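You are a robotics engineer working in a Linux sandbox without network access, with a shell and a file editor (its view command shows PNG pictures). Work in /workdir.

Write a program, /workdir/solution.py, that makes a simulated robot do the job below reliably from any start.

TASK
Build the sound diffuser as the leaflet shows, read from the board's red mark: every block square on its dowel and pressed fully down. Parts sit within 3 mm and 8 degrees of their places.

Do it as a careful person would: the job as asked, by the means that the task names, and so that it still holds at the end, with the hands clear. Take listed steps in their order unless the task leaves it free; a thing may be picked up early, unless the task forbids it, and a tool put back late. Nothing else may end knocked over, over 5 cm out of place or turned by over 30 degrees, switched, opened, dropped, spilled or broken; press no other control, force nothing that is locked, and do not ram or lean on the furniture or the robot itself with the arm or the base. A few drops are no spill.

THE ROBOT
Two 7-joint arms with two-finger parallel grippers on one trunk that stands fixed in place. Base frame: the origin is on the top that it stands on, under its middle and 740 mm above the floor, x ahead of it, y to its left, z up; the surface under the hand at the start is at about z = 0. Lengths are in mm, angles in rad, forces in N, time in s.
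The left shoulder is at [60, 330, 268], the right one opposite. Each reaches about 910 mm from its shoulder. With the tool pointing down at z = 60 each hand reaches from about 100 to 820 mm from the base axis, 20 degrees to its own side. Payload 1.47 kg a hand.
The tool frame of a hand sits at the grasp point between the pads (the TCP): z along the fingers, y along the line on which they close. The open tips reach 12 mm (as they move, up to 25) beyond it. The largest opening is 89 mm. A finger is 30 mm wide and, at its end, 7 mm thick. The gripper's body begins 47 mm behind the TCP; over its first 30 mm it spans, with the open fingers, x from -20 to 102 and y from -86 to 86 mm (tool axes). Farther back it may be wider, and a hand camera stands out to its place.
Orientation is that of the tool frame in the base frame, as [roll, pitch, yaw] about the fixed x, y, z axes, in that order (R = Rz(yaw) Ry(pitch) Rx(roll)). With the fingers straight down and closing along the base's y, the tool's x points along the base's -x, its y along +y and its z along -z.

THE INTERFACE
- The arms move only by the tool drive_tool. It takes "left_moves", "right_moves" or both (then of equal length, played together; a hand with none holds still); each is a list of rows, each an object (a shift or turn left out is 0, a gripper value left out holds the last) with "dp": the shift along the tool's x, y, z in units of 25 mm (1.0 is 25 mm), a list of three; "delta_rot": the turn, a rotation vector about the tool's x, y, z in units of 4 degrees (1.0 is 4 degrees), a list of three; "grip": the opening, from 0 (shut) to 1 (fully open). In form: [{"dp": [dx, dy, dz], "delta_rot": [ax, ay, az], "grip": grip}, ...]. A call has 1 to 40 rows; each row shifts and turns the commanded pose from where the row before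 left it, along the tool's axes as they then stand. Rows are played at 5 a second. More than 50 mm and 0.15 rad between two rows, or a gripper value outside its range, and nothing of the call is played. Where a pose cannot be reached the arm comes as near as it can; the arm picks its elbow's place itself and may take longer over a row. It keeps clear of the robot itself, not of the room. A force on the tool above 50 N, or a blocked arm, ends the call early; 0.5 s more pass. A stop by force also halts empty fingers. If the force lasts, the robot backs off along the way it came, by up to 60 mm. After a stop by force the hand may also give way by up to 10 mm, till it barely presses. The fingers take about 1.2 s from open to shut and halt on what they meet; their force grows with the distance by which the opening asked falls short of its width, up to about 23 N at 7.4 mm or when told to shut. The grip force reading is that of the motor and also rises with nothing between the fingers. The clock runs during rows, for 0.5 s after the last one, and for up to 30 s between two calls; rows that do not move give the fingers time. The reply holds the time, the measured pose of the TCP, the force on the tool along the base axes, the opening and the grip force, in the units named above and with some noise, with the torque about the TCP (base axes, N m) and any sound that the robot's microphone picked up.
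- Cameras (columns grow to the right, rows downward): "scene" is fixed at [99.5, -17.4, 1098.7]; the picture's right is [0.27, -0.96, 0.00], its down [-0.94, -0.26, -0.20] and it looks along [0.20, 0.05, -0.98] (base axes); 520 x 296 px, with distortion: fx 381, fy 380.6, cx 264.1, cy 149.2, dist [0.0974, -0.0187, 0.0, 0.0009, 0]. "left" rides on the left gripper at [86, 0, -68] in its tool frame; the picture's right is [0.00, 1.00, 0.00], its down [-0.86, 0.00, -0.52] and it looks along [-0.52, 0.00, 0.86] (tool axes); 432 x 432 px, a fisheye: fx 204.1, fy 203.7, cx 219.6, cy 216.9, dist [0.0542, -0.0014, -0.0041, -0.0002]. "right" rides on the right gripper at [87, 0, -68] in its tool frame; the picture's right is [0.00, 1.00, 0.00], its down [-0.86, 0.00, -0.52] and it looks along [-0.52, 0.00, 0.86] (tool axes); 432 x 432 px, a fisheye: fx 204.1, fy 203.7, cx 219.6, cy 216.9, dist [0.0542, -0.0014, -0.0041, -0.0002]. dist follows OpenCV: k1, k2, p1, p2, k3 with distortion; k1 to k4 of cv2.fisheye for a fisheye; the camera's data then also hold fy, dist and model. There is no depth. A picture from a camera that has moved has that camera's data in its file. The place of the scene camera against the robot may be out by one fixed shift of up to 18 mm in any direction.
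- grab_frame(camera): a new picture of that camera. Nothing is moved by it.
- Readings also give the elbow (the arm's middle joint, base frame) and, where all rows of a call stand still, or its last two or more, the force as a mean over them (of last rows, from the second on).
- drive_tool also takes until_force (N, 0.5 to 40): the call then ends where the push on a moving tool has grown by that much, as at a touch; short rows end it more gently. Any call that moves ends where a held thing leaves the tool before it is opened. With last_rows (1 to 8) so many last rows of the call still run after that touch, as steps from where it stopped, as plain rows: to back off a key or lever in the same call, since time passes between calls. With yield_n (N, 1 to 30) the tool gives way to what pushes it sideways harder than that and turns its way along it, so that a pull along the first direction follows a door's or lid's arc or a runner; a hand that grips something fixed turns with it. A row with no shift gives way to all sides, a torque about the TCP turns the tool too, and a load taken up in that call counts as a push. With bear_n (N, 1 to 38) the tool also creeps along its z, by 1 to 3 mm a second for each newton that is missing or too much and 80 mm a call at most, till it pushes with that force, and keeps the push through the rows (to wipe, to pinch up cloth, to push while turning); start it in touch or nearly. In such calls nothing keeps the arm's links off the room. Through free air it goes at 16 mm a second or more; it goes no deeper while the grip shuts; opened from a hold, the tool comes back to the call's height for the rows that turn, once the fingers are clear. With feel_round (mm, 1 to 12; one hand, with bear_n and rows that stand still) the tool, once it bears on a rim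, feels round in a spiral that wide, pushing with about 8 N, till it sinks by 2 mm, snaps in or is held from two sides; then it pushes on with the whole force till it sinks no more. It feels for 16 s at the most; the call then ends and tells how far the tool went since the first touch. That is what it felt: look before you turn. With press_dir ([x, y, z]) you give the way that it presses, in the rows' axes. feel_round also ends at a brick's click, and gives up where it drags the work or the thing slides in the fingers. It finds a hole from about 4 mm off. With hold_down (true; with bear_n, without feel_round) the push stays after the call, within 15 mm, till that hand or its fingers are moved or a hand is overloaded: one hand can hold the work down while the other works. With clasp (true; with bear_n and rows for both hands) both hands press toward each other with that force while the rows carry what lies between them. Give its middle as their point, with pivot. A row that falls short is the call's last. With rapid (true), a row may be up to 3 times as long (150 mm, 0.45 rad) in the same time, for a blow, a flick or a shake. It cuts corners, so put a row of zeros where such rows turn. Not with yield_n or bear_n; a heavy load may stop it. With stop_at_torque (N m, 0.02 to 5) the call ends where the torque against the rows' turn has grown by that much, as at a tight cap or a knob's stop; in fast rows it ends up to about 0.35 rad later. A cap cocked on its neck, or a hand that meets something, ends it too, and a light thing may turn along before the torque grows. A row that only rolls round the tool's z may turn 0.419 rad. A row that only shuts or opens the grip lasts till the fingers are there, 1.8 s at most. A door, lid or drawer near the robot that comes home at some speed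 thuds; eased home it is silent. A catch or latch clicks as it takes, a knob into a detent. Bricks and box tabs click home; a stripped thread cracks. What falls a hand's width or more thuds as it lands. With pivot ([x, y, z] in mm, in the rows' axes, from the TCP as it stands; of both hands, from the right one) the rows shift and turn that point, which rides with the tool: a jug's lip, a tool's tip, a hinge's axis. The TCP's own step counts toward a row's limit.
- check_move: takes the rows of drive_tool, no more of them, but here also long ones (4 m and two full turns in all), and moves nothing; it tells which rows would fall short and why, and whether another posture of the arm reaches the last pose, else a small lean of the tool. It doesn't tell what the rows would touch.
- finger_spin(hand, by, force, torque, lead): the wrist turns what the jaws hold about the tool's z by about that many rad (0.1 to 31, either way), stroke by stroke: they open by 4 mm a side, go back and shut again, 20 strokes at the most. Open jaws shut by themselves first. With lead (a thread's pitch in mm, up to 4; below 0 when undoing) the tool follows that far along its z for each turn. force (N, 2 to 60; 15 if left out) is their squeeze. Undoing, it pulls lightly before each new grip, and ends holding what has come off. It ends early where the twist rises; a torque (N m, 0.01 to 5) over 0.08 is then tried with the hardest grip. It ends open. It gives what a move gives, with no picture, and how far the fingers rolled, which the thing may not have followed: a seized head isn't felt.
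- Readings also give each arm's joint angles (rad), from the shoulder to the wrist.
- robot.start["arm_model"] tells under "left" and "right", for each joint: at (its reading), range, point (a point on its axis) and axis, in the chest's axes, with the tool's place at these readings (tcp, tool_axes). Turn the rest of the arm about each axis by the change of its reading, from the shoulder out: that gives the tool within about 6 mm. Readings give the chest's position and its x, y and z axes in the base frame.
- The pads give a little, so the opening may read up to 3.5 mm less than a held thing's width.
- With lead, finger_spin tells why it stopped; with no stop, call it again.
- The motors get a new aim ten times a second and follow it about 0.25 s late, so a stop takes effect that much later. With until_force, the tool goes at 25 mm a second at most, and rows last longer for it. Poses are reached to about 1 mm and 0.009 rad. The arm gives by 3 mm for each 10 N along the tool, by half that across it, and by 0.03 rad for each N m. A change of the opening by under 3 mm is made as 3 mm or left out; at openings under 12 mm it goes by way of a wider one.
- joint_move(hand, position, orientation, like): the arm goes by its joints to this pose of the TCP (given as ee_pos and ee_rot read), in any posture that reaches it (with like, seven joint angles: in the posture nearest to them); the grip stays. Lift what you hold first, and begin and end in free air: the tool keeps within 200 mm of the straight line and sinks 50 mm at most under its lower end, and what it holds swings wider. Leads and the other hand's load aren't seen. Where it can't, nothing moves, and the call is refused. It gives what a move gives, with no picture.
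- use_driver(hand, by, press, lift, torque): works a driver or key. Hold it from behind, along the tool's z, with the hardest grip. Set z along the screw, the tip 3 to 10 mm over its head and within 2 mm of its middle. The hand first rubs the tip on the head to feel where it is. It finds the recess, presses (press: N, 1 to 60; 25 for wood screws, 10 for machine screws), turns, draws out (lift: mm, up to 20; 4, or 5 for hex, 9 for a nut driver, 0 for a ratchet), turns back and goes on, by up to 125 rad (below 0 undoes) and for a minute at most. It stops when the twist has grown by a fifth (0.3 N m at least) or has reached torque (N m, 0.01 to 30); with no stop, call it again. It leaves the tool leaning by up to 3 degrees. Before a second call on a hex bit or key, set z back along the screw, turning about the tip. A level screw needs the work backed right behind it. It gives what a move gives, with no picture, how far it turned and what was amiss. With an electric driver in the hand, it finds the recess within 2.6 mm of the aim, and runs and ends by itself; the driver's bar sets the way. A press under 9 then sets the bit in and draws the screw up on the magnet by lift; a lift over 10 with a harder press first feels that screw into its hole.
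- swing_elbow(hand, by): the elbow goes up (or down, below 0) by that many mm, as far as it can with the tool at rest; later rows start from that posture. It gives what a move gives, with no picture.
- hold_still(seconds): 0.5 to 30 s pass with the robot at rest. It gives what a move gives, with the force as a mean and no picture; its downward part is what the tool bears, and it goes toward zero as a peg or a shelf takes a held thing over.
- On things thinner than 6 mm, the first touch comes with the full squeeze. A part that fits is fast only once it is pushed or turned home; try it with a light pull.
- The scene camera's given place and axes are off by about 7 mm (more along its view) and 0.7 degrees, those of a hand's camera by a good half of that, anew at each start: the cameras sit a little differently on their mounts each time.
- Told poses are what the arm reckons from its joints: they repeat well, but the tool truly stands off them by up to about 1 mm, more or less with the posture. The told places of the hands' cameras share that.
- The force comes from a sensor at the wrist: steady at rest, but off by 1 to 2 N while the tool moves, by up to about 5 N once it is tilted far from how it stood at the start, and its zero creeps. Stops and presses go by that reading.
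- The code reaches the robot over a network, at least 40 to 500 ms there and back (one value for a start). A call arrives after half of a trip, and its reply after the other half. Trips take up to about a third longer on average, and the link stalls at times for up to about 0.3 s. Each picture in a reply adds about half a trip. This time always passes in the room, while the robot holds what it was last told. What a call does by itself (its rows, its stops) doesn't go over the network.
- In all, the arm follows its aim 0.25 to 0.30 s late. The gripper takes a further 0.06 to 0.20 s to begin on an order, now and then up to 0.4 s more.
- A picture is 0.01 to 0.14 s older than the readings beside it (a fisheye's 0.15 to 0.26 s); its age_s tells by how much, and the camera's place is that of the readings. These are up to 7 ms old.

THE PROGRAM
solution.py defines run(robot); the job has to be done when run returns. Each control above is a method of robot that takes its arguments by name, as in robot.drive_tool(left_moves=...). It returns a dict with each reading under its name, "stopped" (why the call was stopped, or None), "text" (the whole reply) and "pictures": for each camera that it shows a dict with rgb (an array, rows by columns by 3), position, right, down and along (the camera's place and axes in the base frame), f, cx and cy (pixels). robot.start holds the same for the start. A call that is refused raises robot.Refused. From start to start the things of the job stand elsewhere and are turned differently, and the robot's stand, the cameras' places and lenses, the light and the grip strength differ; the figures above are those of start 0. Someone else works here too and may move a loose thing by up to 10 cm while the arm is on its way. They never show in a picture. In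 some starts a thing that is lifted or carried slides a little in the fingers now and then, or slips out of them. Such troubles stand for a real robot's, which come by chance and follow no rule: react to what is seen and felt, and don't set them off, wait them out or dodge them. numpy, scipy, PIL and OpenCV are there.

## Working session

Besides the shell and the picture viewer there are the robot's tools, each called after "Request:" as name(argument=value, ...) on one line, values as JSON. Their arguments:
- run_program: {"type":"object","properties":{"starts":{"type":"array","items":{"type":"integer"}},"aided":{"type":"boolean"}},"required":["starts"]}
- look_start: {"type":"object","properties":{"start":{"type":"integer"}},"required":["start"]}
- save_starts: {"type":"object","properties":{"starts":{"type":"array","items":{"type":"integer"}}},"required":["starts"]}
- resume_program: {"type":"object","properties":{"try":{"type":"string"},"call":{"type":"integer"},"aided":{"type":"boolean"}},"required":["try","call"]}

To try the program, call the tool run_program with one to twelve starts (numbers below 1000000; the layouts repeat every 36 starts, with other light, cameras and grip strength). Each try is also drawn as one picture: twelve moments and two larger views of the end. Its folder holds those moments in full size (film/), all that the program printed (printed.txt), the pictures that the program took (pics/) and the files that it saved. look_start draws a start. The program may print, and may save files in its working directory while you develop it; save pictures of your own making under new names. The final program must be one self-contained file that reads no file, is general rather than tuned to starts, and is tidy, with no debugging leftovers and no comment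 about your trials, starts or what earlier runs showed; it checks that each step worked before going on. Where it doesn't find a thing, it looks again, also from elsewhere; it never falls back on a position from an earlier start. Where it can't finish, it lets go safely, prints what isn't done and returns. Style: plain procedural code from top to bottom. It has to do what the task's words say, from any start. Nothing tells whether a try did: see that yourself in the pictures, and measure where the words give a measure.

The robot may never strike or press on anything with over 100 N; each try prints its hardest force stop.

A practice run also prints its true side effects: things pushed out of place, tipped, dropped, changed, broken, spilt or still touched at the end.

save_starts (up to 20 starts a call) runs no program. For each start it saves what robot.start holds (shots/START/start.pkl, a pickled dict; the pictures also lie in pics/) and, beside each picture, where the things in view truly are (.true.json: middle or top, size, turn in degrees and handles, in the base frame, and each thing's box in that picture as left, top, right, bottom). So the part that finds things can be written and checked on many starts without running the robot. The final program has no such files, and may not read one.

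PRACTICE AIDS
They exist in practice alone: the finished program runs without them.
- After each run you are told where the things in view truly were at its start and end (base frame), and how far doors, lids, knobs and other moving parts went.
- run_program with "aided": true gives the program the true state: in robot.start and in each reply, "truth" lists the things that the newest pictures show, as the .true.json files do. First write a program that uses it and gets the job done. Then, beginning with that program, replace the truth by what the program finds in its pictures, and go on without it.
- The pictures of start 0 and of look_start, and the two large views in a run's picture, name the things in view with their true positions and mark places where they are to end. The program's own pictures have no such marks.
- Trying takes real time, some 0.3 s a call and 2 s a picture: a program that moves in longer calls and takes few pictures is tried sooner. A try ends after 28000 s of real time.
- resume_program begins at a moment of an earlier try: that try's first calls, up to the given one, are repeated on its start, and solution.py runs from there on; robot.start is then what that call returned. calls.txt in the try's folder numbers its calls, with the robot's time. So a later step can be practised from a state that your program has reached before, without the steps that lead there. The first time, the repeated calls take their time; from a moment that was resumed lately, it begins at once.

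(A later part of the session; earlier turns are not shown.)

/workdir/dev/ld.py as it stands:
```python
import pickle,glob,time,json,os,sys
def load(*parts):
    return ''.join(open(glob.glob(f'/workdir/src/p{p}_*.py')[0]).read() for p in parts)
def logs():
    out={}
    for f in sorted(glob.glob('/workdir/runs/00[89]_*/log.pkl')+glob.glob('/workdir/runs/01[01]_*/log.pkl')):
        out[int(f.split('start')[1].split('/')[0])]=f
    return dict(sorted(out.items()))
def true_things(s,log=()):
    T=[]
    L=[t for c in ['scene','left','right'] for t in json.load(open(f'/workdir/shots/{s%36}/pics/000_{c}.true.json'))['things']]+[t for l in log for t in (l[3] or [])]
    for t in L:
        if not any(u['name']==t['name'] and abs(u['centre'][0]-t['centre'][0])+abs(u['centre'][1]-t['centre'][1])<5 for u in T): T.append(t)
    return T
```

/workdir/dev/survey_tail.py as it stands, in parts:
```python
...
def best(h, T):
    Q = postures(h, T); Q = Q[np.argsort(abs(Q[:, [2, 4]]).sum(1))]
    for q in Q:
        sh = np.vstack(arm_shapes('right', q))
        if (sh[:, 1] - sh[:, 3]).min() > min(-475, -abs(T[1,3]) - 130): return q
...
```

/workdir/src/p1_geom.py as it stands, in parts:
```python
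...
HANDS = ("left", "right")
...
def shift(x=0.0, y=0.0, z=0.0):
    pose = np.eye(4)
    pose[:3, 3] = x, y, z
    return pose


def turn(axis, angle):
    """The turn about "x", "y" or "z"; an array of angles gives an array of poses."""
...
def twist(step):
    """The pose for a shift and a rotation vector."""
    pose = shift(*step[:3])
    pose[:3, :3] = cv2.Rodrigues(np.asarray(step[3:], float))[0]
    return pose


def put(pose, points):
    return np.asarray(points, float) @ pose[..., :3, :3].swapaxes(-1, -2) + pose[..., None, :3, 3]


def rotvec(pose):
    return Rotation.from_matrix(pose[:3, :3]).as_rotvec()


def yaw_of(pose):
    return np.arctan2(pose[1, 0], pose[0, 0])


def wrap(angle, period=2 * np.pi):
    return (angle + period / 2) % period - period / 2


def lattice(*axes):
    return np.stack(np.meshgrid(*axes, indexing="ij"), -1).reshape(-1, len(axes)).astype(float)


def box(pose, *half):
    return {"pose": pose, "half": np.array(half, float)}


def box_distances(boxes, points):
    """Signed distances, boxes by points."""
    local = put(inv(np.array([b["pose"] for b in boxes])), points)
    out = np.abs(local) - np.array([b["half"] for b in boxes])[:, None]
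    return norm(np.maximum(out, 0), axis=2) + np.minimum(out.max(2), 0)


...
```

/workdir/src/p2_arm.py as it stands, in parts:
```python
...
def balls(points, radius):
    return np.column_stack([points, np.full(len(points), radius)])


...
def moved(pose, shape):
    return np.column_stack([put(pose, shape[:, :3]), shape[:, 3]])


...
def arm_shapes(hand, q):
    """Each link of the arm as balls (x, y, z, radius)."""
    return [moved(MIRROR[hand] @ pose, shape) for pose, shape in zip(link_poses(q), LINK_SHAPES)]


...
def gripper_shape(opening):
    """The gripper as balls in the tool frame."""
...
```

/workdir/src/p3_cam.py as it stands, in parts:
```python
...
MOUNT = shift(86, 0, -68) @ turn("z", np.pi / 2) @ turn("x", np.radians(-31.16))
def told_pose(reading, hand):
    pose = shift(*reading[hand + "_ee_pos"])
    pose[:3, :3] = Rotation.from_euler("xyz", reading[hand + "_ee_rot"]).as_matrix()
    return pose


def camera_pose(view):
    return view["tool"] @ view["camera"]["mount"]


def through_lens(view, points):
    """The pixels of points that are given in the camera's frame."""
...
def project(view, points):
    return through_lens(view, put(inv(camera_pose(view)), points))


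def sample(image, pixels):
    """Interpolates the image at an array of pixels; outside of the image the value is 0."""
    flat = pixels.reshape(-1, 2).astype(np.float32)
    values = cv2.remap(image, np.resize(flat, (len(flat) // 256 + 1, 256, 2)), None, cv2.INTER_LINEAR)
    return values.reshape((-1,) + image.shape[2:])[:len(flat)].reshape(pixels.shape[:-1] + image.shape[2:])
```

View /workdir/v/a.png

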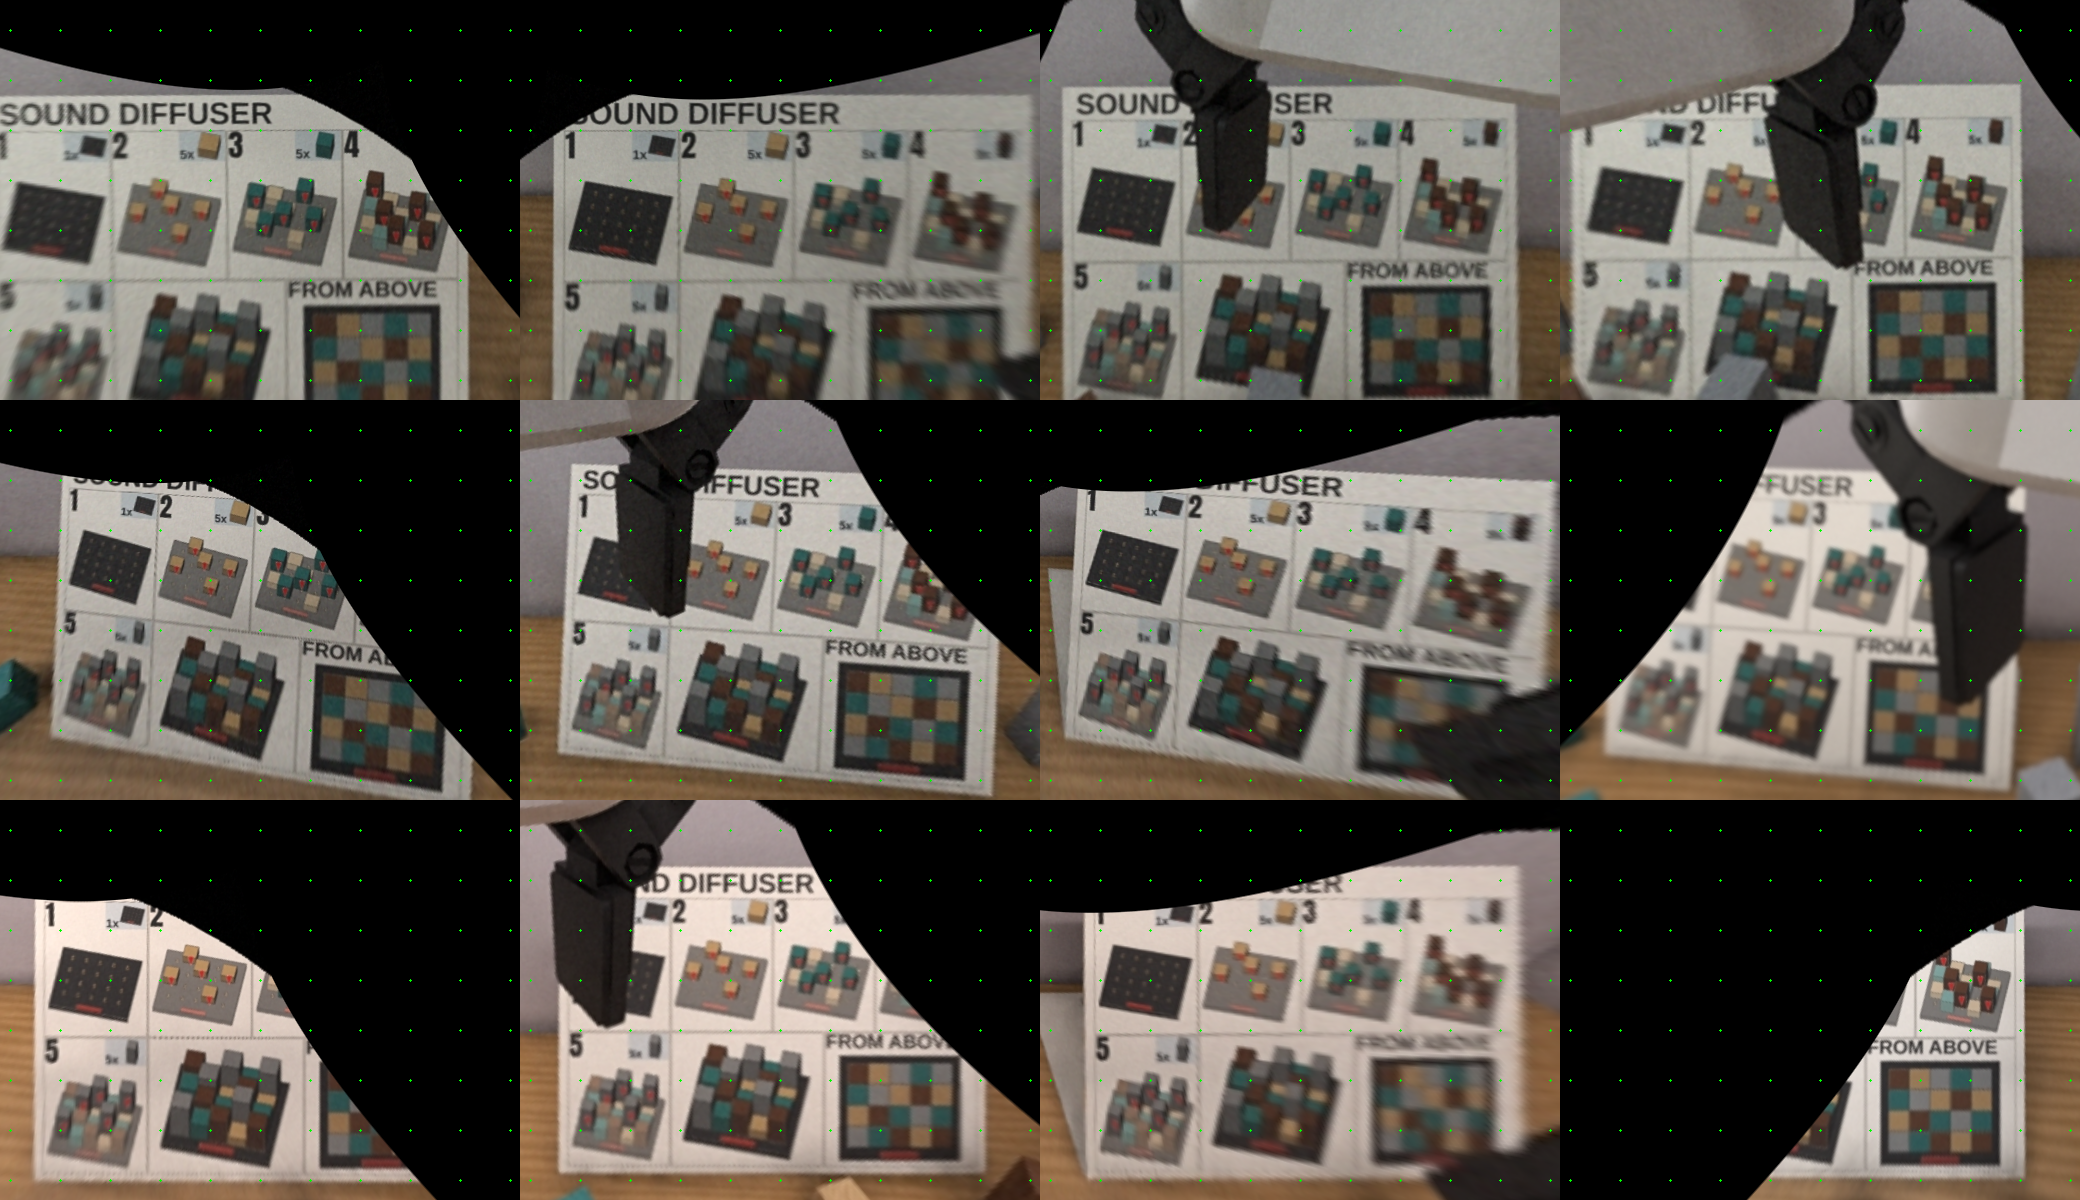

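```bash
cd /workdir/src && cat >> p3_cam.py <<'EOF'
def ramp(value, low, high):
    return np.clip((value - low) / (high - low), 0, 1).astype(np.float32)


def colour_maps(rgb):
    """How well each pixel suits each colour, from 0 to 1, judged against the table's wood."""
    red, green, blue = cv2.split(np.log(cv2.GaussianBlur(rgb, (0, 0), 1.0) + 4))
    table = (red - blue > 0.35) & (green > np.median(green) - 0.3)
    warm, yellow, light = (c - np.median(c[table]) if table.any() else c
                           for c in (red - green, green - blue, (red + green + blue) / 3))
    hue = warm - 0.7 * yellow
    wood = ramp(np.abs(hue + 0.02), 0.13, 0.08) * ramp(yellow, -0.27, -0.18)
    neutral = ramp(np.abs(warm + 0.25), 0.16, 0.1) * ramp(yellow, -0.18, -0.27)
    standing_out = light - cv2.morphologyEx(light, cv2.MORPH_OPEN, np.ones((71, 71), np.uint8))
    return {"wood": wood, "grey": neutral, "teal": ramp(warm, -0.4, -0.55) * ramp(yellow, -0.65, -0.5),
            "brown": ramp(hue, 0.04, 0.09) * ramp(warm, -0.18, -0.1) * ramp(warm, 0.45, 0.3),
            "beige": wood * (0.3 + 0.7 * ramp(standing_out, 0.25, 0.45)),
            "red": ramp(hue, 0.25, 0.35), "paper": ramp(light, 0.0, 0.3) * ramp(yellow, -0.1, -0.2)}


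def edge_directions(rgb):
    """The direction of the edge at each pixel as a vector of its doubled angle, short where it is faint."""
    dx, dy = (cv2.Sobel(rgb, -1, *order) / 8 for order in ((1, 0), (0, 1)))
    xx, yy, xy = (dx * dx).sum(2), (dy * dy).sum(2), (dx * dy).sum(2)
    faint = 0.05 * (rgb.mean(2) + 90)
    return cv2.GaussianBlur(np.dstack([yy - xx, -2 * xy]) / (xx + yy + faint ** 2)[..., None], (0, 0), 0.8)


def make_view(camera, picture, tool, body):
    """A picture with all that is worked out from it. `body` is the robot as balls."""
    rgb = picture["rgb"].astype(np.float32)
    view = {"camera": camera, "lens": picture, "tool": tool, "rgb": cv2.GaussianBlur(rgb, (0, 0), 0.7)}
    view.update(colour_maps(rgb), directions=edge_directions(view["rgb"]))
    view["open"] = cv2.circle(np.zeros(rgb.shape[:2], np.float32), (int(picture["cx"]), int(picture["cy"])),
                              int(1.13 * picture["f"]), 1, -1)
    body = moved(inv(camera_pose(view)), body)
    distance = norm(body[:, :3], axis=1)
    ahead = (distance > 2 * body[:, 3]) & (body[:, 2] > 0)
    sizes = picture["f"] * (1.1 * body[:, 3] + 5) / distance
    for pixel, size in zip(through_lens(view, body[ahead, :3]), sizes[ahead]):
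        cv2.circle(view["open"], (int(pixel[0]), int(pixel[1])), int(size), 0, -1)
    return view


def hidden(boxes, eye, points):
    """Which of the points the boxes hide from the eye."""
    if not boxes:
        return np.zeros(len(points), bool)
    into = inv(np.array([b["pose"] for b in boxes]))
    half = np.array([b["half"] for b in boxes])[:, None] + 0.4
    start = put(into, eye[None])
    way = put(into, points) - start + 1e-9
    enter, leave = ((sign * np.sign(way) * half - start) / way for sign in (-1, 1))
    return (np.maximum(enter.max(2), 0) < np.minimum(leave.min(2), 0.99)).any(0)


def nearest_views(views, point, count):
    """The views that see the point best."""
    seeing = [v for v in views if sample(v["open"], project(v, point[None]))[0] > 0.5]
    return sorted(seeing, key=lambda v: norm(camera_pose(v)[:3, 3] - point))[:count]


def votes(views, colour, points):
    """The share of the views that see this colour at each point; nearer views count for more."""
    total = weights = 0
    for view in views:
        values = sample(np.dstack([view[colour], view["open"]]), project(view, points))
        weight = values[..., 1] * (400 / norm(points - camera_pose(view)[:3, 3], axis=-1)) ** 4
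        total, weights = total + weight * values[..., 0], weights + weight
    return total / (weights + 0.05)


EOF
cat > p4_fit.py <<'EOF'
# ---------------------------------------------------------------- fitting things to pictures
# A thing's "edges" are rows of a point, the edge's direction and the normals of the faces that meet there.

ON_TABLE = np.array([15, 15, 1e-4, 1e-6, 1e-6, 0.3])  # how far a pose may be off: x, y, z and turns
ANYHOW = np.array([8, 8, 8, 0.2, 0.2, 0.2])
CAMERA_SLACK = np.array([4, 4, 4, 0.01, 0.01, 0.01, 0.01])  # the same for a mount, and for the focal length


def line_edges(start, end, normals, step):
    count = max(2, round(norm(np.subtract(end, start)) / step))
    direction = np.subtract(end, start) / norm(np.subtract(end, start))
    return [[point, direction, *normals] for point in np.linspace(start, end, count + 2)[1:-1]]


def box_edges(half, step):
    edges = []
    for axis, sign_a, sign_b in itertools.product(range(3), (-1, 1), (-1, 1)):
        along, a, b = np.roll(np.eye(3), axis, 0) * [[1], [sign_a], [sign_b]]
        edges += line_edges((a + b - along) * half, (a + b + along) * half, (a, b), step)
    return edges


def printed_edges(middle, half, step):
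    """The outline of a rectangle on a thing's upper face."""
    corners = middle + np.array([[1, 1, 0], [-1, 1, 0], [-1, -1, 0], [1, -1, 0]]) * [*half, 0]
    return [edge for a, b in zip(corners, np.roll(corners, 1, 0))
            for edge in line_edges(a, b, ((0, 0, 1), (0, 0, 1)), step)]


def edges_in_view(view, edges, pose):
    """For one pose or many: the edge points' pixels, their directions there, and whether they face the camera."""
    seen_as = inv(camera_pose(view)) @ pose
    pixels = through_lens(view, put(seen_as, edges[:, 0]))
    along = through_lens(view, put(seen_as, edges[:, 0] + edges[:, 1])) - pixels
    eye = inv(seen_as)[..., :3, 3]
    facing = [eye @ edges[:, i].T > (edges[:, 0] * edges[:, i]).sum(1) for i in (2, 3)]
    return pixels, along / (norm(along, axis=-1, keepdims=True) + 1e-9), facing[0] | facing[1]


def measure_edges(view, thing, others, reach):
    """Looks across each visible edge for the picture's edge, up to `reach` pixels away.

    Returns the points, the normals in the picture, the offsets along them and the edges' contrast.
    """
    pixels, along, visible = edges_in_view(view, thing["edges"], thing["pose"])
    points = put(thing["pose"], thing["edges"][:, 0])
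    visible &= sample(view["open"], pixels) > 0.9
    visible &= ((pixels > reach + 2) & (pixels < len(view["open"]) - reach - 3)).all(1)
    visible[visible] = ~hidden([b for b in others if b is not thing], camera_pose(view)[:3, 3], points[visible])
    normals = along[visible, ::-1] * [1, -1]
    steps = np.arange(-reach - 1.5, reach + 1.6, 0.25)
    profile = sample(view["rgb"], pixels[visible, None] + normals[:, None] * steps[:, None])
    slope, steps = norm(profile[:, 4:] - profile[:, :-4], axis=2), steps[2:-2]
    peak = (slope * np.exp(-0.5 * (steps / reach) ** 2)).argmax(1)
    near = slope * (np.abs(steps - steps[peak, None]) <= 1.5)
    top = np.maximum(near - 0.7 * near.max(1, keepdims=True), 1e-6)
    return points[visible], normals, top @ steps / top.sum(1), near.max(1)


def support(thing, views, others):
    """The share of the thing's visible edge points that the pictures bear out, and how many are visible."""
    hits = [np.zeros(0, bool)]
    for view in views:
        _, _, offsets, contrast = measure_edges(view, thing, others, 3)
        hits.append((np.abs(offsets) < 1) & (contrast > 4))
    hits = np.concatenate(hits)
    return hits.sum() / max(len(hits), 1), len(hits)


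def fit(things, views, others, slack, reaches=(5, 3, 2, 1.5, 1.5), cameras=()):
    """Moves the things, and the mounts of the given cameras, till their edges lie on the pictures' edges."""
    spread = np.concatenate([slack] * len(things) + [CAMERA_SLACK] * len(cameras))
    first = {id(camera): 6 * len(things) + 7 * k for k, camera in enumerate(cameras)}
    gone = np.zeros(len(spread))
    for reach in reaches:
        matrix, pull = np.diag(spread ** -2.0), -gone / spread ** 2
        for (k, thing), view in itertools.product(enumerate(things), views):
            points, normals, offsets, contrast = measure_edges(view, thing, others, reach)
            pixels, eye = project(view, points), camera_pose(view)
            slope = np.column_stack([((project(view, points + d) - pixels) * normals).sum(1) for d in np.eye(3)])
            rows = [slope, np.cross(points - thing["pose"][:3, 3], slope)]
            columns = list(range(6 * k, 6 * k + 6))
            if id(view["camera"]) in first:
                zoom = ((pixels - [view["lens"]["cx"], view["lens"]["cy"]]) * normals).sum(1)
                rows += [-slope @ eye[:3, :3], -np.cross(points - eye[:3, 3], slope) @ eye[:3, :3], zoom]
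                columns += range(first[id(view["camera"])], first[id(view["camera"])] + 7)
            rows = np.column_stack(rows)
            weights = ramp(contrast, 3, 12) / (1 + (3 * offsets / reach) ** 2) ** 2
            matrix[np.ix_(columns, columns)] += rows.T @ (rows * weights[:, None])
            pull[columns] += rows.T @ (offsets * weights)
        step = np.linalg.solve(matrix, pull)
        gone += step
        for thing, change in zip(things, step[:6 * len(things)].reshape(-1, 6)):
            middle = thing["pose"][:3, 3]
            thing["pose"] = shift(*middle) @ twist(change) @ shift(*-middle) @ thing["pose"]
        for camera, change in zip(cameras, step[6 * len(things):].reshape(-1, 7)):
            camera.update(mount=camera["mount"] @ twist(change[:6]), zoom=camera["zoom"] * (1 + change[6]))


def likeness(thing, poses, views):
    """How well the thing's edges and colour would suit the pictures at each of many poses, from 0 to 1."""
    inside = lattice(*[(-0.6, 0, 0.6)] * 3) * thing["half"]
    sums = np.zeros((4, len(poses)))
    for view in views:
        pixels, along, facing = edges_in_view(view, thing["edges"][::2], poses)
        found = sample(view["directions"], pixels)
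        agreement = found[..., 0] * (2 * along[..., 0] ** 2 - 1) + found[..., 1] * 2 * along.prod(-1)
        weights = facing * sample(view["open"], pixels)
        pixels = project(view, put(poses, inside))
        shown = sample(view["open"], pixels)
        colour = sample(view[thing["colour"]], pixels)
        sums += [(agreement * weights).sum(1), weights.sum(1), (colour * shown).sum(1), shown.sum(1)]
    return np.maximum(sums[0] / (sums[1] + 5), 0) * sums[2] / (sums[3] + 1)


def take_likeliest(thing, poses, views):
    scores = likeness(thing, poses, views)
    thing["pose"] = poses[scores.argmax()]
    return scores.max()


def poses_on_table(xs, ys, z, yaws):
    x, y, yaw = lattice(xs, ys, yaws).T
    poses = turn("z", yaw)
    poses[:, 0, 3], poses[:, 1, 3], poses[:, 2, 3] = x, y, z
    return poses


EOF
cat > p5_find.py <<'EOF'
# ---------------------------------------------------------------- finding the things

HEIGHTS = {"beige": 30, "teal": 55, "brown": 80, "grey": 105}  # in the order of the leaflet's steps
WIDTH = 37
PLATE = np.array([110, 95, 10.5])  # the board's half sizes; its red mark lies along the side of -y
MARK = np.array([0, -85.7, PLATE[2]])
DOWELS = lattice(np.arange(-2, 3) * 38, np.arange(-1.5, 2) * 38 + 5, [PLATE[2]])
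DOWEL_LENGTH, DOWEL_RADIUS = 11, 3.8
CELL = 4
TABLE = np.stack(np.meshgrid(np.arange(-60, 860, CELL), np.arange(-1100, 800, CELL), [0.0],
                             indexing="ij"), -1)[:, :, 0]


def new_block(colour):
    block = box(np.eye(4), WIDTH / 2, WIDTH / 2, HEIGHTS[colour] / 2)
    return dict(block, colour=colour, edges=np.array(box_edges(block["half"], 4.5)), dowel=None)


def new_board():
    edges = box_edges(PLATE, 8) + printed_edges(MARK, (35.3, 6), 5)
    for dowel, rim in itertools.product(DOWELS, turn("z", np.arange(8) * np.pi / 4)):
        outward, along = rim[:3, 0], rim[:3, 1]
        edges.append([dowel + [0, 0, DOWEL_LENGTH] + DOWEL_RADIUS * outward, along, -outward, -outward])
    return dict(box(np.eye(4), *PLATE), colour="grey", edges=np.array(edges))


def spots(views, colour, height, size, count):
    """The likeliest places of patches of this colour and size at this height over the table."""
    share = votes(views, colour, TABLE + [0, 0, height])
    blob = ndimage.gaussian_filter(share, size / 4 / CELL) - 0.8 * ndimage.gaussian_filter(share, 25 / CELL)
    peaks = (blob == ndimage.maximum_filter(blob, 30 // CELL)) & (blob > 0.15) & (share > 0.4)
    return TABLE[peaks][np.argsort(-blob[peaks])[:count]] + [0, 0, height]


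def find_board(views, others):
    """The board, told by its red mark, its outline and its dowels, or None."""
    found = []
    for spot in spots(views, "red", 2 * PLATE[2], 24, 5):
        board, near = new_board(), nearest_views(views, spot, 3)
        steps = np.arange(-24, 25, 6)
        poses = poses_on_table(spot[0] + steps, spot[1] + steps, spot[2], np.arange(0, 6.28, 0.07))
        poses = poses[votes(near, "red", put(poses, lattice((-28, -14, 0, 14, 28), [0], [0]))).mean(1) > 0.3]
        if len(poses):
            take_likeliest(board, poses @ shift(*-MARK), near)
            fit([board], near, others, ON_TABLE, (8, 8, 5, 3, 2))
            found.append((likeness(board, board["pose"][None], near)[0], board))
    score, board = max(found, key=lambda entry: entry[0], default=(0, None))
    return board if score > 0.2 else None


def overlap(a, b):
    """How deep two things reach into each other."""
    return -box_distances([b], put(a["pose"], lattice(*[(-1, -0.5, 0, 0.5, 1)] * 3) * a["half"])).min()


def find_standing(views, colour, known, count):
    """Up to `count` blocks of this colour that stand on the table and are not among the known things."""
    found = []
    for spot in spots(views, colour, HEIGHTS[colour], WIDTH, 16):
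        if known and box_distances(known, spot[None] * [1, 1, 0.5]).min() < 8:
            continue
        block, near = new_block(colour), nearest_views(views, spot, 4)
        steps = np.arange(-12, 13, 4)
        poses = poses_on_table(spot[0] + steps, spot[1] + steps, spot[2] / 2, np.arange(7) * np.pi / 14)
        if take_likeliest(block, poses, near) > 0.1:
            fit([block], near, known, ON_TABLE, (3, 2, 1.5))
            found.append((likeness(block, block["pose"][None], near)[0] * support(block, near, known)[0], block))
    blocks = []
    for score, block in sorted(found, key=lambda entry: -entry[0]):
        block["score"] = score
        if score > 0.02 and all(overlap(block, other) < 3 for other in known + blocks):
            blocks.append(block)
    return blocks[:count]


EOF
cd ../dev && cat >> ld.py <<'EOF'
DRAW='''
np.set_printoptions(precision=2,suppress=True,linewidth=200)
def body_of(r):
    return np.vstack([s for h in HANDS for s in arm_shapes(h,r[h+'_joint angles'])+[moved(told_pose(r,h),gripper_shape(r[h+'_opening']))]])
def views_of(log):
    cams={h:dict(mount=MOUNT,zoom=1.) for h in HANDS}
    return cams,[make_view(cams[h],p,told_pose(r,h),body_of(r)) for h,p,r,*_ in log]
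def draw(v,things,k=2):
    im=v['lens']['rgb'][...,::-1].copy(); im[...,0][v['open']<.5]=160
    im=cv2.resize(im,None,fx=k,fy=k,interpolation=cv2.INTER_CUBIC)
    for t in things:
        P,n,o,c=measure_edges(v,t,things,2)
        for u,oo,cc in zip((project(v,P)+.5)*k-.5,o,c):
            cv2.circle(im,(int(u[0]*8),int(u[1]*8)),5,(0,255,0) if abs(oo)<1 and cc>4 else (255,0,255),-1,cv2.LINE_AA,3)
    return im
def tile(ims,cols,name='a'):
    ims=list(ims)
    while len(ims)%cols: ims.append(ims[0]*0)
    cv2.imwrite('/workdir/v/%s.png'%name,np.vstack([np.hstack(ims[i:i+cols]) for i in range(0,len(ims),cols)]))
'''
EOF
cat > f1.py <<'EOF'
from ld import *
exec(load(1,2,3,4,5)+DRAW)
for s,f in logs().items():
    if sys.argv[1:] and str(s) not in sys.argv[1:]: continue
    log=pickle.load(open(f,'rb')); T=true_things(s,log); t0=time.time()
    cams,V=views_of(log); t1=time.time()
    B=find_board(V,[]); t2=time.time()
    th=[B]+find_standing(V,'teal',[B],5)
    fit(th,V,th,ON_TABLE,(8,8,5,3,2),list(cams.values())); t3=time.time()
    th=[B]; sc=[]
    for c in HEIGHTS:
        b=find_standing(V,c,th,6); th+=b[:5]; sc.append([round(float(x['score']),2) for x in b[3:]])
    t4=time.time()
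    fit(th,V,th,ON_TABLE,(3,2,1.5,1.5),list(cams.values()))
    E=[]
    for t in T:
        if 'block' in t['name'] or 'dowel b' in t['name']:
            b=min(th,key=lambda b:norm(b['pose'][:2,3]-t['centre'][:2]))
            E.append([*(b['pose'][:2,3]-t['centre'][:2]),wrap(np.degrees(yaw_of(b['pose']))-t['yaw'],90 if 'block' in t['name'] else 360)])
    E=np.array(E)
    print(s,len(th),sc,'mean',E.mean(0),'max',abs(E).max(0),[round(c['zoom'],4).item() for c in cams.values()],np.diff([t0,t1,t2,t3,t4,time.time()]).round(1))
tile([draw(v,th,1.5) for v in V[1:7]],3)
EOF
python3 f1.py
```

```text
36 21 [[0.06, 0.06, 0.05], [0.57, 0.56], [0.5, 0.45], [0.45, 0.41, 0.08]] mean [  1.83 -13.46   1.34] max [ 52.24 139.09  41.22] [1.0036, 0.9984] [0.2 0.9 0.4 1.1 0.5]
37 21 [[0.04, 0.03], [0.47, 0.46], [0.39, 0.28], [0.41, 0.37, 0.1]] mean [-1.65  2.57  3.5 ] max [71.34 77.11 44.32] [0.9978, 1.0061] [0.3 0.7 0.4 1.2 0.6]
38 21 [[0.02, 0.02], [0.54, 0.49], [0.29, 0.26], [0.36, 0.28, 0.11]] mean [-17.53   0.16   3.05] max [139.99  16.33  39.03] [1.0047, 1.0004] [0.2 0.6 0.4 1.1 0.6]
39 20 [[0.03], [0.5, 0.43], [0.4, 0.39], [0.46, 0.38, 0.05]] mean [-7.69 -6.81  2.19] max [110.12  92.04  40.86] [0.9995, 1.0053] [0.2 0.7 0.4 1.1 0.5]
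40 21 [[0.08, 0.06, 0.06], [0.55, 0.55], [0.45, 0.44], [0.44, 0.43, 0.07]] mean [ 1.82 -3.14  2.53] max [92.55 61.33 19.66] [1.0022, 0.9989] [0.2 0.8 0.4 1.1 0.5]
41 20 [[0.15], [0.48, 0.35], [0.43, 0.4], [0.37, 0.35, 0.07]] mean [ 3.78  4.4  -1.16] max [56.65 84.4  18.44] [1.0022, 1.0019] [0.2 0.6 0.4 1.1 0.5]
42 21 [[0.04, 0.03], [0.55, 0.54], [0.36, 0.33, 0.12], [0.41, 0.36, 0.07]] mean [ 6.73 -9.25  1.39] max [ 87.56 103.81  33.77] [0.9968, 1.0026] [0.2 0.6 0.4 1.1 0.5]
43 19 [[], [0.46, 0.45], [0.45, 0.42], [0.37, 0.35, 0.06]] mean [-12.61 -14.97  -0.86] max [ 76.82 122.72  44.76] [0.9989, 1.0017] [0.2 0.6 0.4 1.1 0.5]
44 21 [[0.06, 0.04], [0.55, 0.49], [0.4, 0.38], [0.4, 0.33, 0.04]] mean [-2.67  4.71 -0.33] max [68.98 80.87 40.96] [0.9976, 1.0002] [0.2 0.6 0.4 1.1 0.5]
45 21 [[0.06, 0.05, 0.05], [0.59, 0.58], [0.48, 0.47], [0.44, 0.37, 0.11]] mean [-2.53 13.   -3.78] max [83.74 92.99 41.75] [1.0026, 1.0039] [0.2 0.8 0.4 1.  0.4]
46 20 [[0.04], [0.54, 0.48], [0.42, 0.41], [0.44, 0.35, 0.11]] mean [ 4.82 -4.18  2.32] max [ 53.42 140.24  43.82] [0.999, 1.0007] [0.2 0.6 0.4 1.1 0.4]
47 21 [[0.32, 0.08, 0.06], [0.49, 0.44], [0.39, 0.38], [0.4, 0.35, 0.06]] mean [ 5.55 -0.96  0.58] max [84.47 15.44  7.22] [1.0029, 1.002] [0.2 0.7 0.4 1.1 0.5]
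48 21 [[0.05, 0.04, 0.04], [0.53, 0.49], [0.44, 0.41], [0.48, 0.45, 0.06]] mean [-3.07 -0.75  0.52] max [114.63   8.14  19.28] [1.0034, 1.001] [0.2 0.8 0.4 1.1 0.5]
49 21 [[0.05, 0.05, 0.04], [0.5, 0.5], [0.43, 0.29], [0.38, 0.3, 0.06]] mean [9.37 5.18 1.48] max [108.78  69.53  28.67] [0.9992, 1.0004] [0.2 0.8 0.4 1.1 0.5]
66 21 [[0.05, 0.04], [0.55, 0.49], [0.18, 0.15], [0.38, 0.12, 0.08]] mean [ 2.01 -2.11  1.81] max [110.15  68.86  44.31] [1.0006, 0.9999] [0.2 0.6 0.4 1.  0.4]
```

```bash
cd /workdir/dev && python3 - <<'EOF'
s=open('../src/p3_cam.py').read()
s=s.replace("""    standing_out = light - cv2.morphologyEx(light, cv2.MORPH_OPEN, np.ones((71, 71), np.uint8))
""","""    standing_out = light - cv2.blur(light * wood, (91, 91)) / (cv2.blur(wood, (91, 91)) + 1e-3)
""").replace("wood * (0.3 + 0.7 * ramp(standing_out, 0.25, 0.45))","wood * (0.3 + 0.7 * ramp(standing_out, 0.1, 0.28))")
open('../src/p3_cam.py','w').write(s)
EOF
python3 f1.py; cat > f2.py <<'EOF'
from ld import *
exec(load(1,2,3,4,5)+DRAW)
ims=[]
for s,k in ((43,6),(45,7),(38,2)):
    log=pickle.load(open(logs()[s],'rb')); cams,V=views_of(log); v=V[k]
    u=lambda *a:(np.dstack(a)*255).astype(np.uint8)
    ims+=[draw(v,[],1),u(v['grey'],v['teal'],v['brown']),u(*[v['beige']]*3),u(v['paper'],v['wood'],v['red'])]
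tile(ims,4,'b')
EOF
python3 f2.py
```

```text
36 21 [[0.32, 0.29, 0.03], [0.57, 0.56], [0.5, 0.45], [0.45, 0.41, 0.08]] mean [-0.61 -0.47  0.14] max [1.98 1.39 1.42] [1.0035, 0.9985] [0.2 1.  0.4 1.2 0.6]
37 21 [[0.26, 0.22], [0.47, 0.46], [0.39, 0.28], [0.41, 0.37, 0.1]] mean [ 0.08 -0.06 -0.29] max [1.33 0.98 1.29] [0.9975, 1.0065] [0.3 0.7 0.5 1.3 0.7]
38 21 [[0.3, 0.3], [0.54, 0.49], [0.29, 0.26], [0.36, 0.28, 0.11]] mean [0.78 0.28 0.24] max [1.58 0.93 1.47] [1.0042, 1.0007] [0.3 0.7 0.5 1.2 0.6]
39 21 [[0.3, 0.19], [0.5, 0.43], [0.4, 0.39], [0.46, 0.38, 0.05]] mean [ 0.21 -0.25  0.45] max [0.86 0.8  1.24] [0.9996, 1.0054] [0.2 0.8 0.4 1.2 0.5]
40 21 [[0.31, 0.3, 0.13], [0.55, 0.55], [0.45, 0.44], [0.44, 0.43, 0.07]] mean [-0.24  0.17 -0.03] max [0.92 0.8  1.26] [1.0021, 0.9991] [0.2 1.  0.5 1.2 0.5]
41 21 [[0.29, 0.15, 0.07], [0.48, 0.35], [0.43, 0.4], [0.37, 0.35, 0.07]] mean [ 0.47 -0.62 -0.05] max [1.65 1.99 1.67] [1.0022, 1.002] [0.3 0.7 0.5 1.2 0.6]
42 21 [[0.32, 0.3, 0.07], [0.55, 0.54], [0.36, 0.33, 0.12], [0.41, 0.36, 0.07]] mean [0.17 0.1  0.1 ] max [0.91 0.9  0.94] [0.997, 1.0028] [0.3 0.8 0.5 1.3 0.6]
43 21 [[0.23, 0.15, 0.03], [0.46, 0.45], [0.45, 0.42], [0.37, 0.35, 0.06]] mean [-0.37 -0.83  0.13] max [1.15 1.99 1.3 ] [0.999, 1.0015] [0.2 0.8 0.5 1.3 0.6]
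44 21 [[0.28, 0.28, 0.06], [0.55, 0.49], [0.4, 0.38], [0.4, 0.33, 0.04]] mean [ 0.5   0.26 -0.15] max [1.06 0.98 1.38] [0.9974, 1.0005] [0.2 0.7 0.5 1.2 0.6]
45 21 [[0.31, 0.31, 0.06], [0.59, 0.58], [0.48, 0.47], [0.44, 0.37, 0.11]] mean [-0.49  0.22 -0.05] max [1.07 0.75 0.72] [1.0024, 1.0039] [0.2 0.9 0.4 1.1 0.5]
46 21 [[0.35, 0.29], [0.54, 0.48], [0.42, 0.41], [0.44, 0.35, 0.11]] mean [ 0.29 -0.06 -0.27] max [1.43 0.75 1.3 ] [0.9987, 1.0009] [0.2 0.6 0.4 1.3 0.5]
47 21 [[0.34, 0.3], [0.49, 0.44], [0.39, 0.38], [0.4, 0.35, 0.06]] mean [0.25 0.08 0.16] max [1.07 1.23 0.95] [1.0029, 1.002] [0.2 0.8 0.4 1.2 0.5]
48 21 [[0.28, 0.19], [0.53, 0.49], [0.44, 0.41], [0.48, 0.45, 0.06]] mean [0.17 0.19 0.02] max [0.68 0.84 1.88] [1.0032, 1.0009] [0.2 1.1 0.5 1.3 0.5]
49 21 [[0.31, 0.28, 0.04], [0.5, 0.5], [0.43, 0.29], [0.38, 0.3, 0.06]] mean [-0.75  0.57  0.09] max [2.81 1.79 2.3 ] [0.9997, 1.0003] [0.2 1.  0.4 1.3 0.5]
66 21 [[0.27, 0.09], [0.55, 0.49], [0.18, 0.15], [0.38, 0.12, 0.08]] mean [-0.35  0.8  -1.37] max [ 2.42  6.44 21.12] [1.0004, 0.9998] [0.2 0.8 0.4 1.1 0.5]
```

View /workdir/v/b.png

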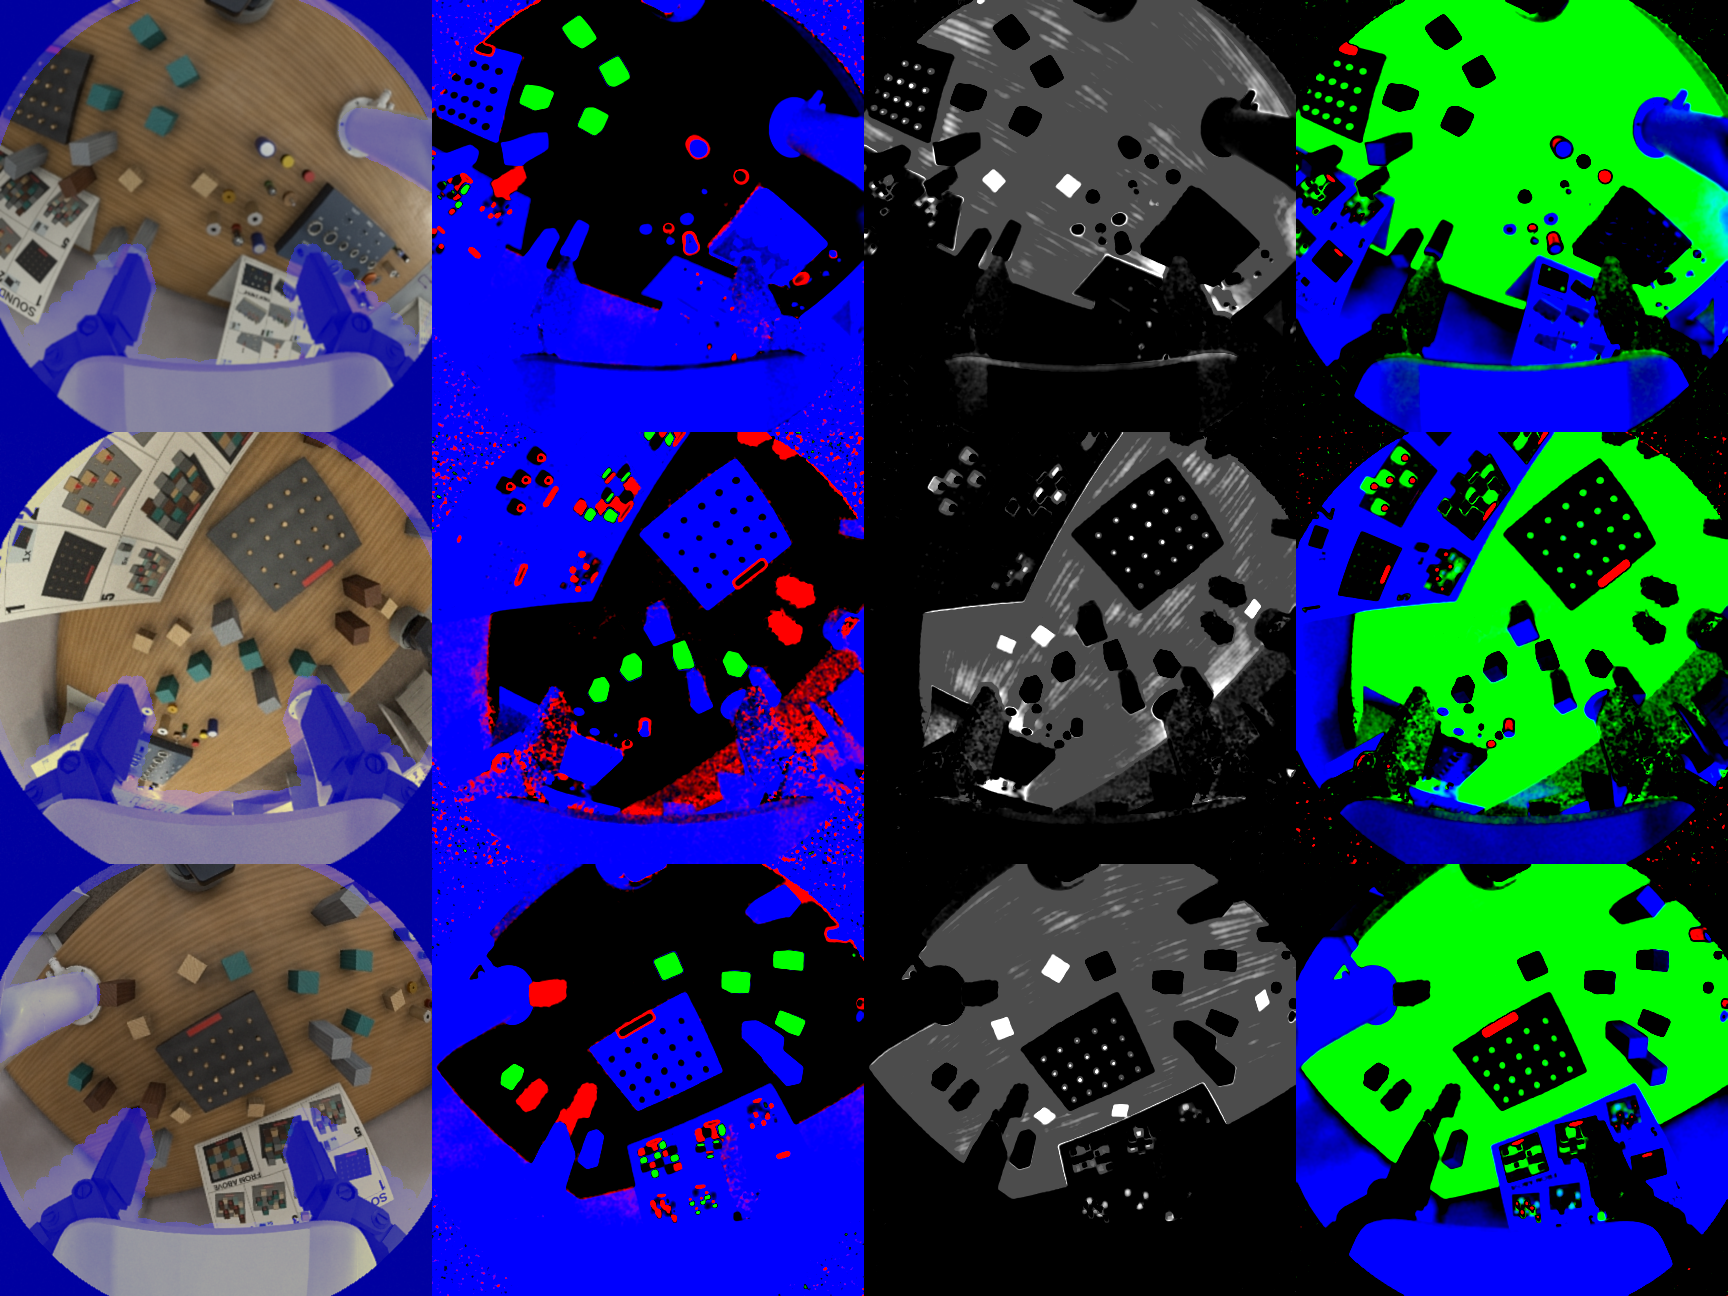

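```bash
cd /workdir/dev && cat >> f1.py <<'EOF'
if sys.argv[1:]:
    for v in V:
        w=dict(v,camera=dict(v['camera'])); s0=np.mean([support(t,[v],th)[0] for t in th if support(t,[v],th)[1]>10])
        fit([dict(t) for t in th],[w],[],ON_TABLE*1e-5,(3,2,1.5,1.5),[w['camera']]); d=inv(v['camera']['mount'])@w['camera']['mount']
        print(camera_pose(v)[:3,3].round(),round(s0,2),d[:3,3],np.degrees(rotvec(d)),w['camera']['zoom']-v['camera']['zoom'])
    for c in cams.values(): d=inv(MOUNT)@c['mount']; print(d[:3,3],np.degrees(rotvec(d)))
    for t,e in zip([t for t in T if 'block' in t['name'] or 'dowel b' in t['name']],E): print(t['name'],t['centre'],e)
EOF
python3 f1.py 49
```

```text
49 21 [[0.31, 0.28, 0.04], [0.5, 0.5], [0.43, 0.29], [0.38, 0.3, 0.06]] mean [-0.75  0.57  0.09] max [2.81 1.79 2.3 ] [0.9997, 1.0003] [0.2 0.9 0.4 1.2 0.5]
[304. 239. 390.] 0.85 [-0.25  0.38  0.57] [-0.01  0.01  0.1 ] -0.002034371877513541
[ 312. -239.  381.] 0.82 [ 0.21  0.95 -0.25] [ 0.11 -0.1   0.02] 0.002385477331393382
[192. -69. 380.] 0.83 [ 0.11 -0.33 -2.26] [ 0.07 -0.03  0.05] 0.0038796472685758143
[ 481. -102.  381.] 0.85 [ 0.02  0.5  -0.94] [0.06 0.03 0.05] 0.000732310414155668
[ 478. -399.  380.] 0.78 [-0.89  0.78  0.51] [ 0.08  0.09 -0.09] -0.001703974832719668
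[ 262. -395.  380.] 0.83 [-0.14  0.39 -0.05] [0.06 0.04 0.06] 0.0004710424438392202
[185.  69. 390.] 0.87 [-0.35 -0.42  0.8 ] [-0.    0.02 -0.07] -0.0013046188555048133
[481.  94. 390.] 0.85 [-0.    0.89 -0.64] [ 0.14 -0.01 -0.06] 0.0027541118175676838
[484. 403. 391.] 0.84 [-1.34  0.36 -1.49] [-0.04  0.22  0.1 ] 0.002463549350157135
[260. 402. 390.] 0.84 [-1.3   0.21 -0.41] [0.03 0.18 0.09] -0.0007540685893889787
[ 1.91  1.38 -2.12] [-0.26 -0.41 -0.34]
[ 1.06  1.86 10.27] [-0.08  0.44 -0.27]
dowel board [344.0, 61.0, 16.0] [-0.99  0.56 -0.23]
beige block [493.0, 293.0, 15.0] [-0.41  1.1   0.03]
beige block [148.0, -121.0, 15.0] [-0.35 -0.48 -0.37]
beige block [192.0, 484.0, 15.0] [-2.81  1.79  2.3 ]
beige block [173.0, -191.0, 15.0] [-0.21 -0.09 -0.6 ]
beige block [192.0, -54.0, 15.0] [-0.24 -0.39  0.26]
teal block [470.0, 394.0, 28.0] [-0.87  1.47  0.81]
teal block [372.0, -250.0, 28.0] [ 0.57  0.33 -0.73]
teal block [478.0, 199.0, 28.0] [-0.86  1.2  -0.48]
teal block [272.0, 356.0, 28.0] [-1.75  1.21  0.54]
teal block [303.0, 471.0, 28.0] [-2.23  1.31 -0.09]
brown block [339.0, -87.0, 40.0] [ 0.21  0.22 -0.61]
brown block [182.0, 287.0, 40.0] [-1.23  0.22  0.13]
brown block [265.0, -111.0, 40.0] [-0.74  0.32 -0.51]
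brown block [285.0, -239.0, 40.0] [-0.22  0.07  0.45]
brown block [472.0, -142.0, 40.0] [0.13 0.32 0.49]
```

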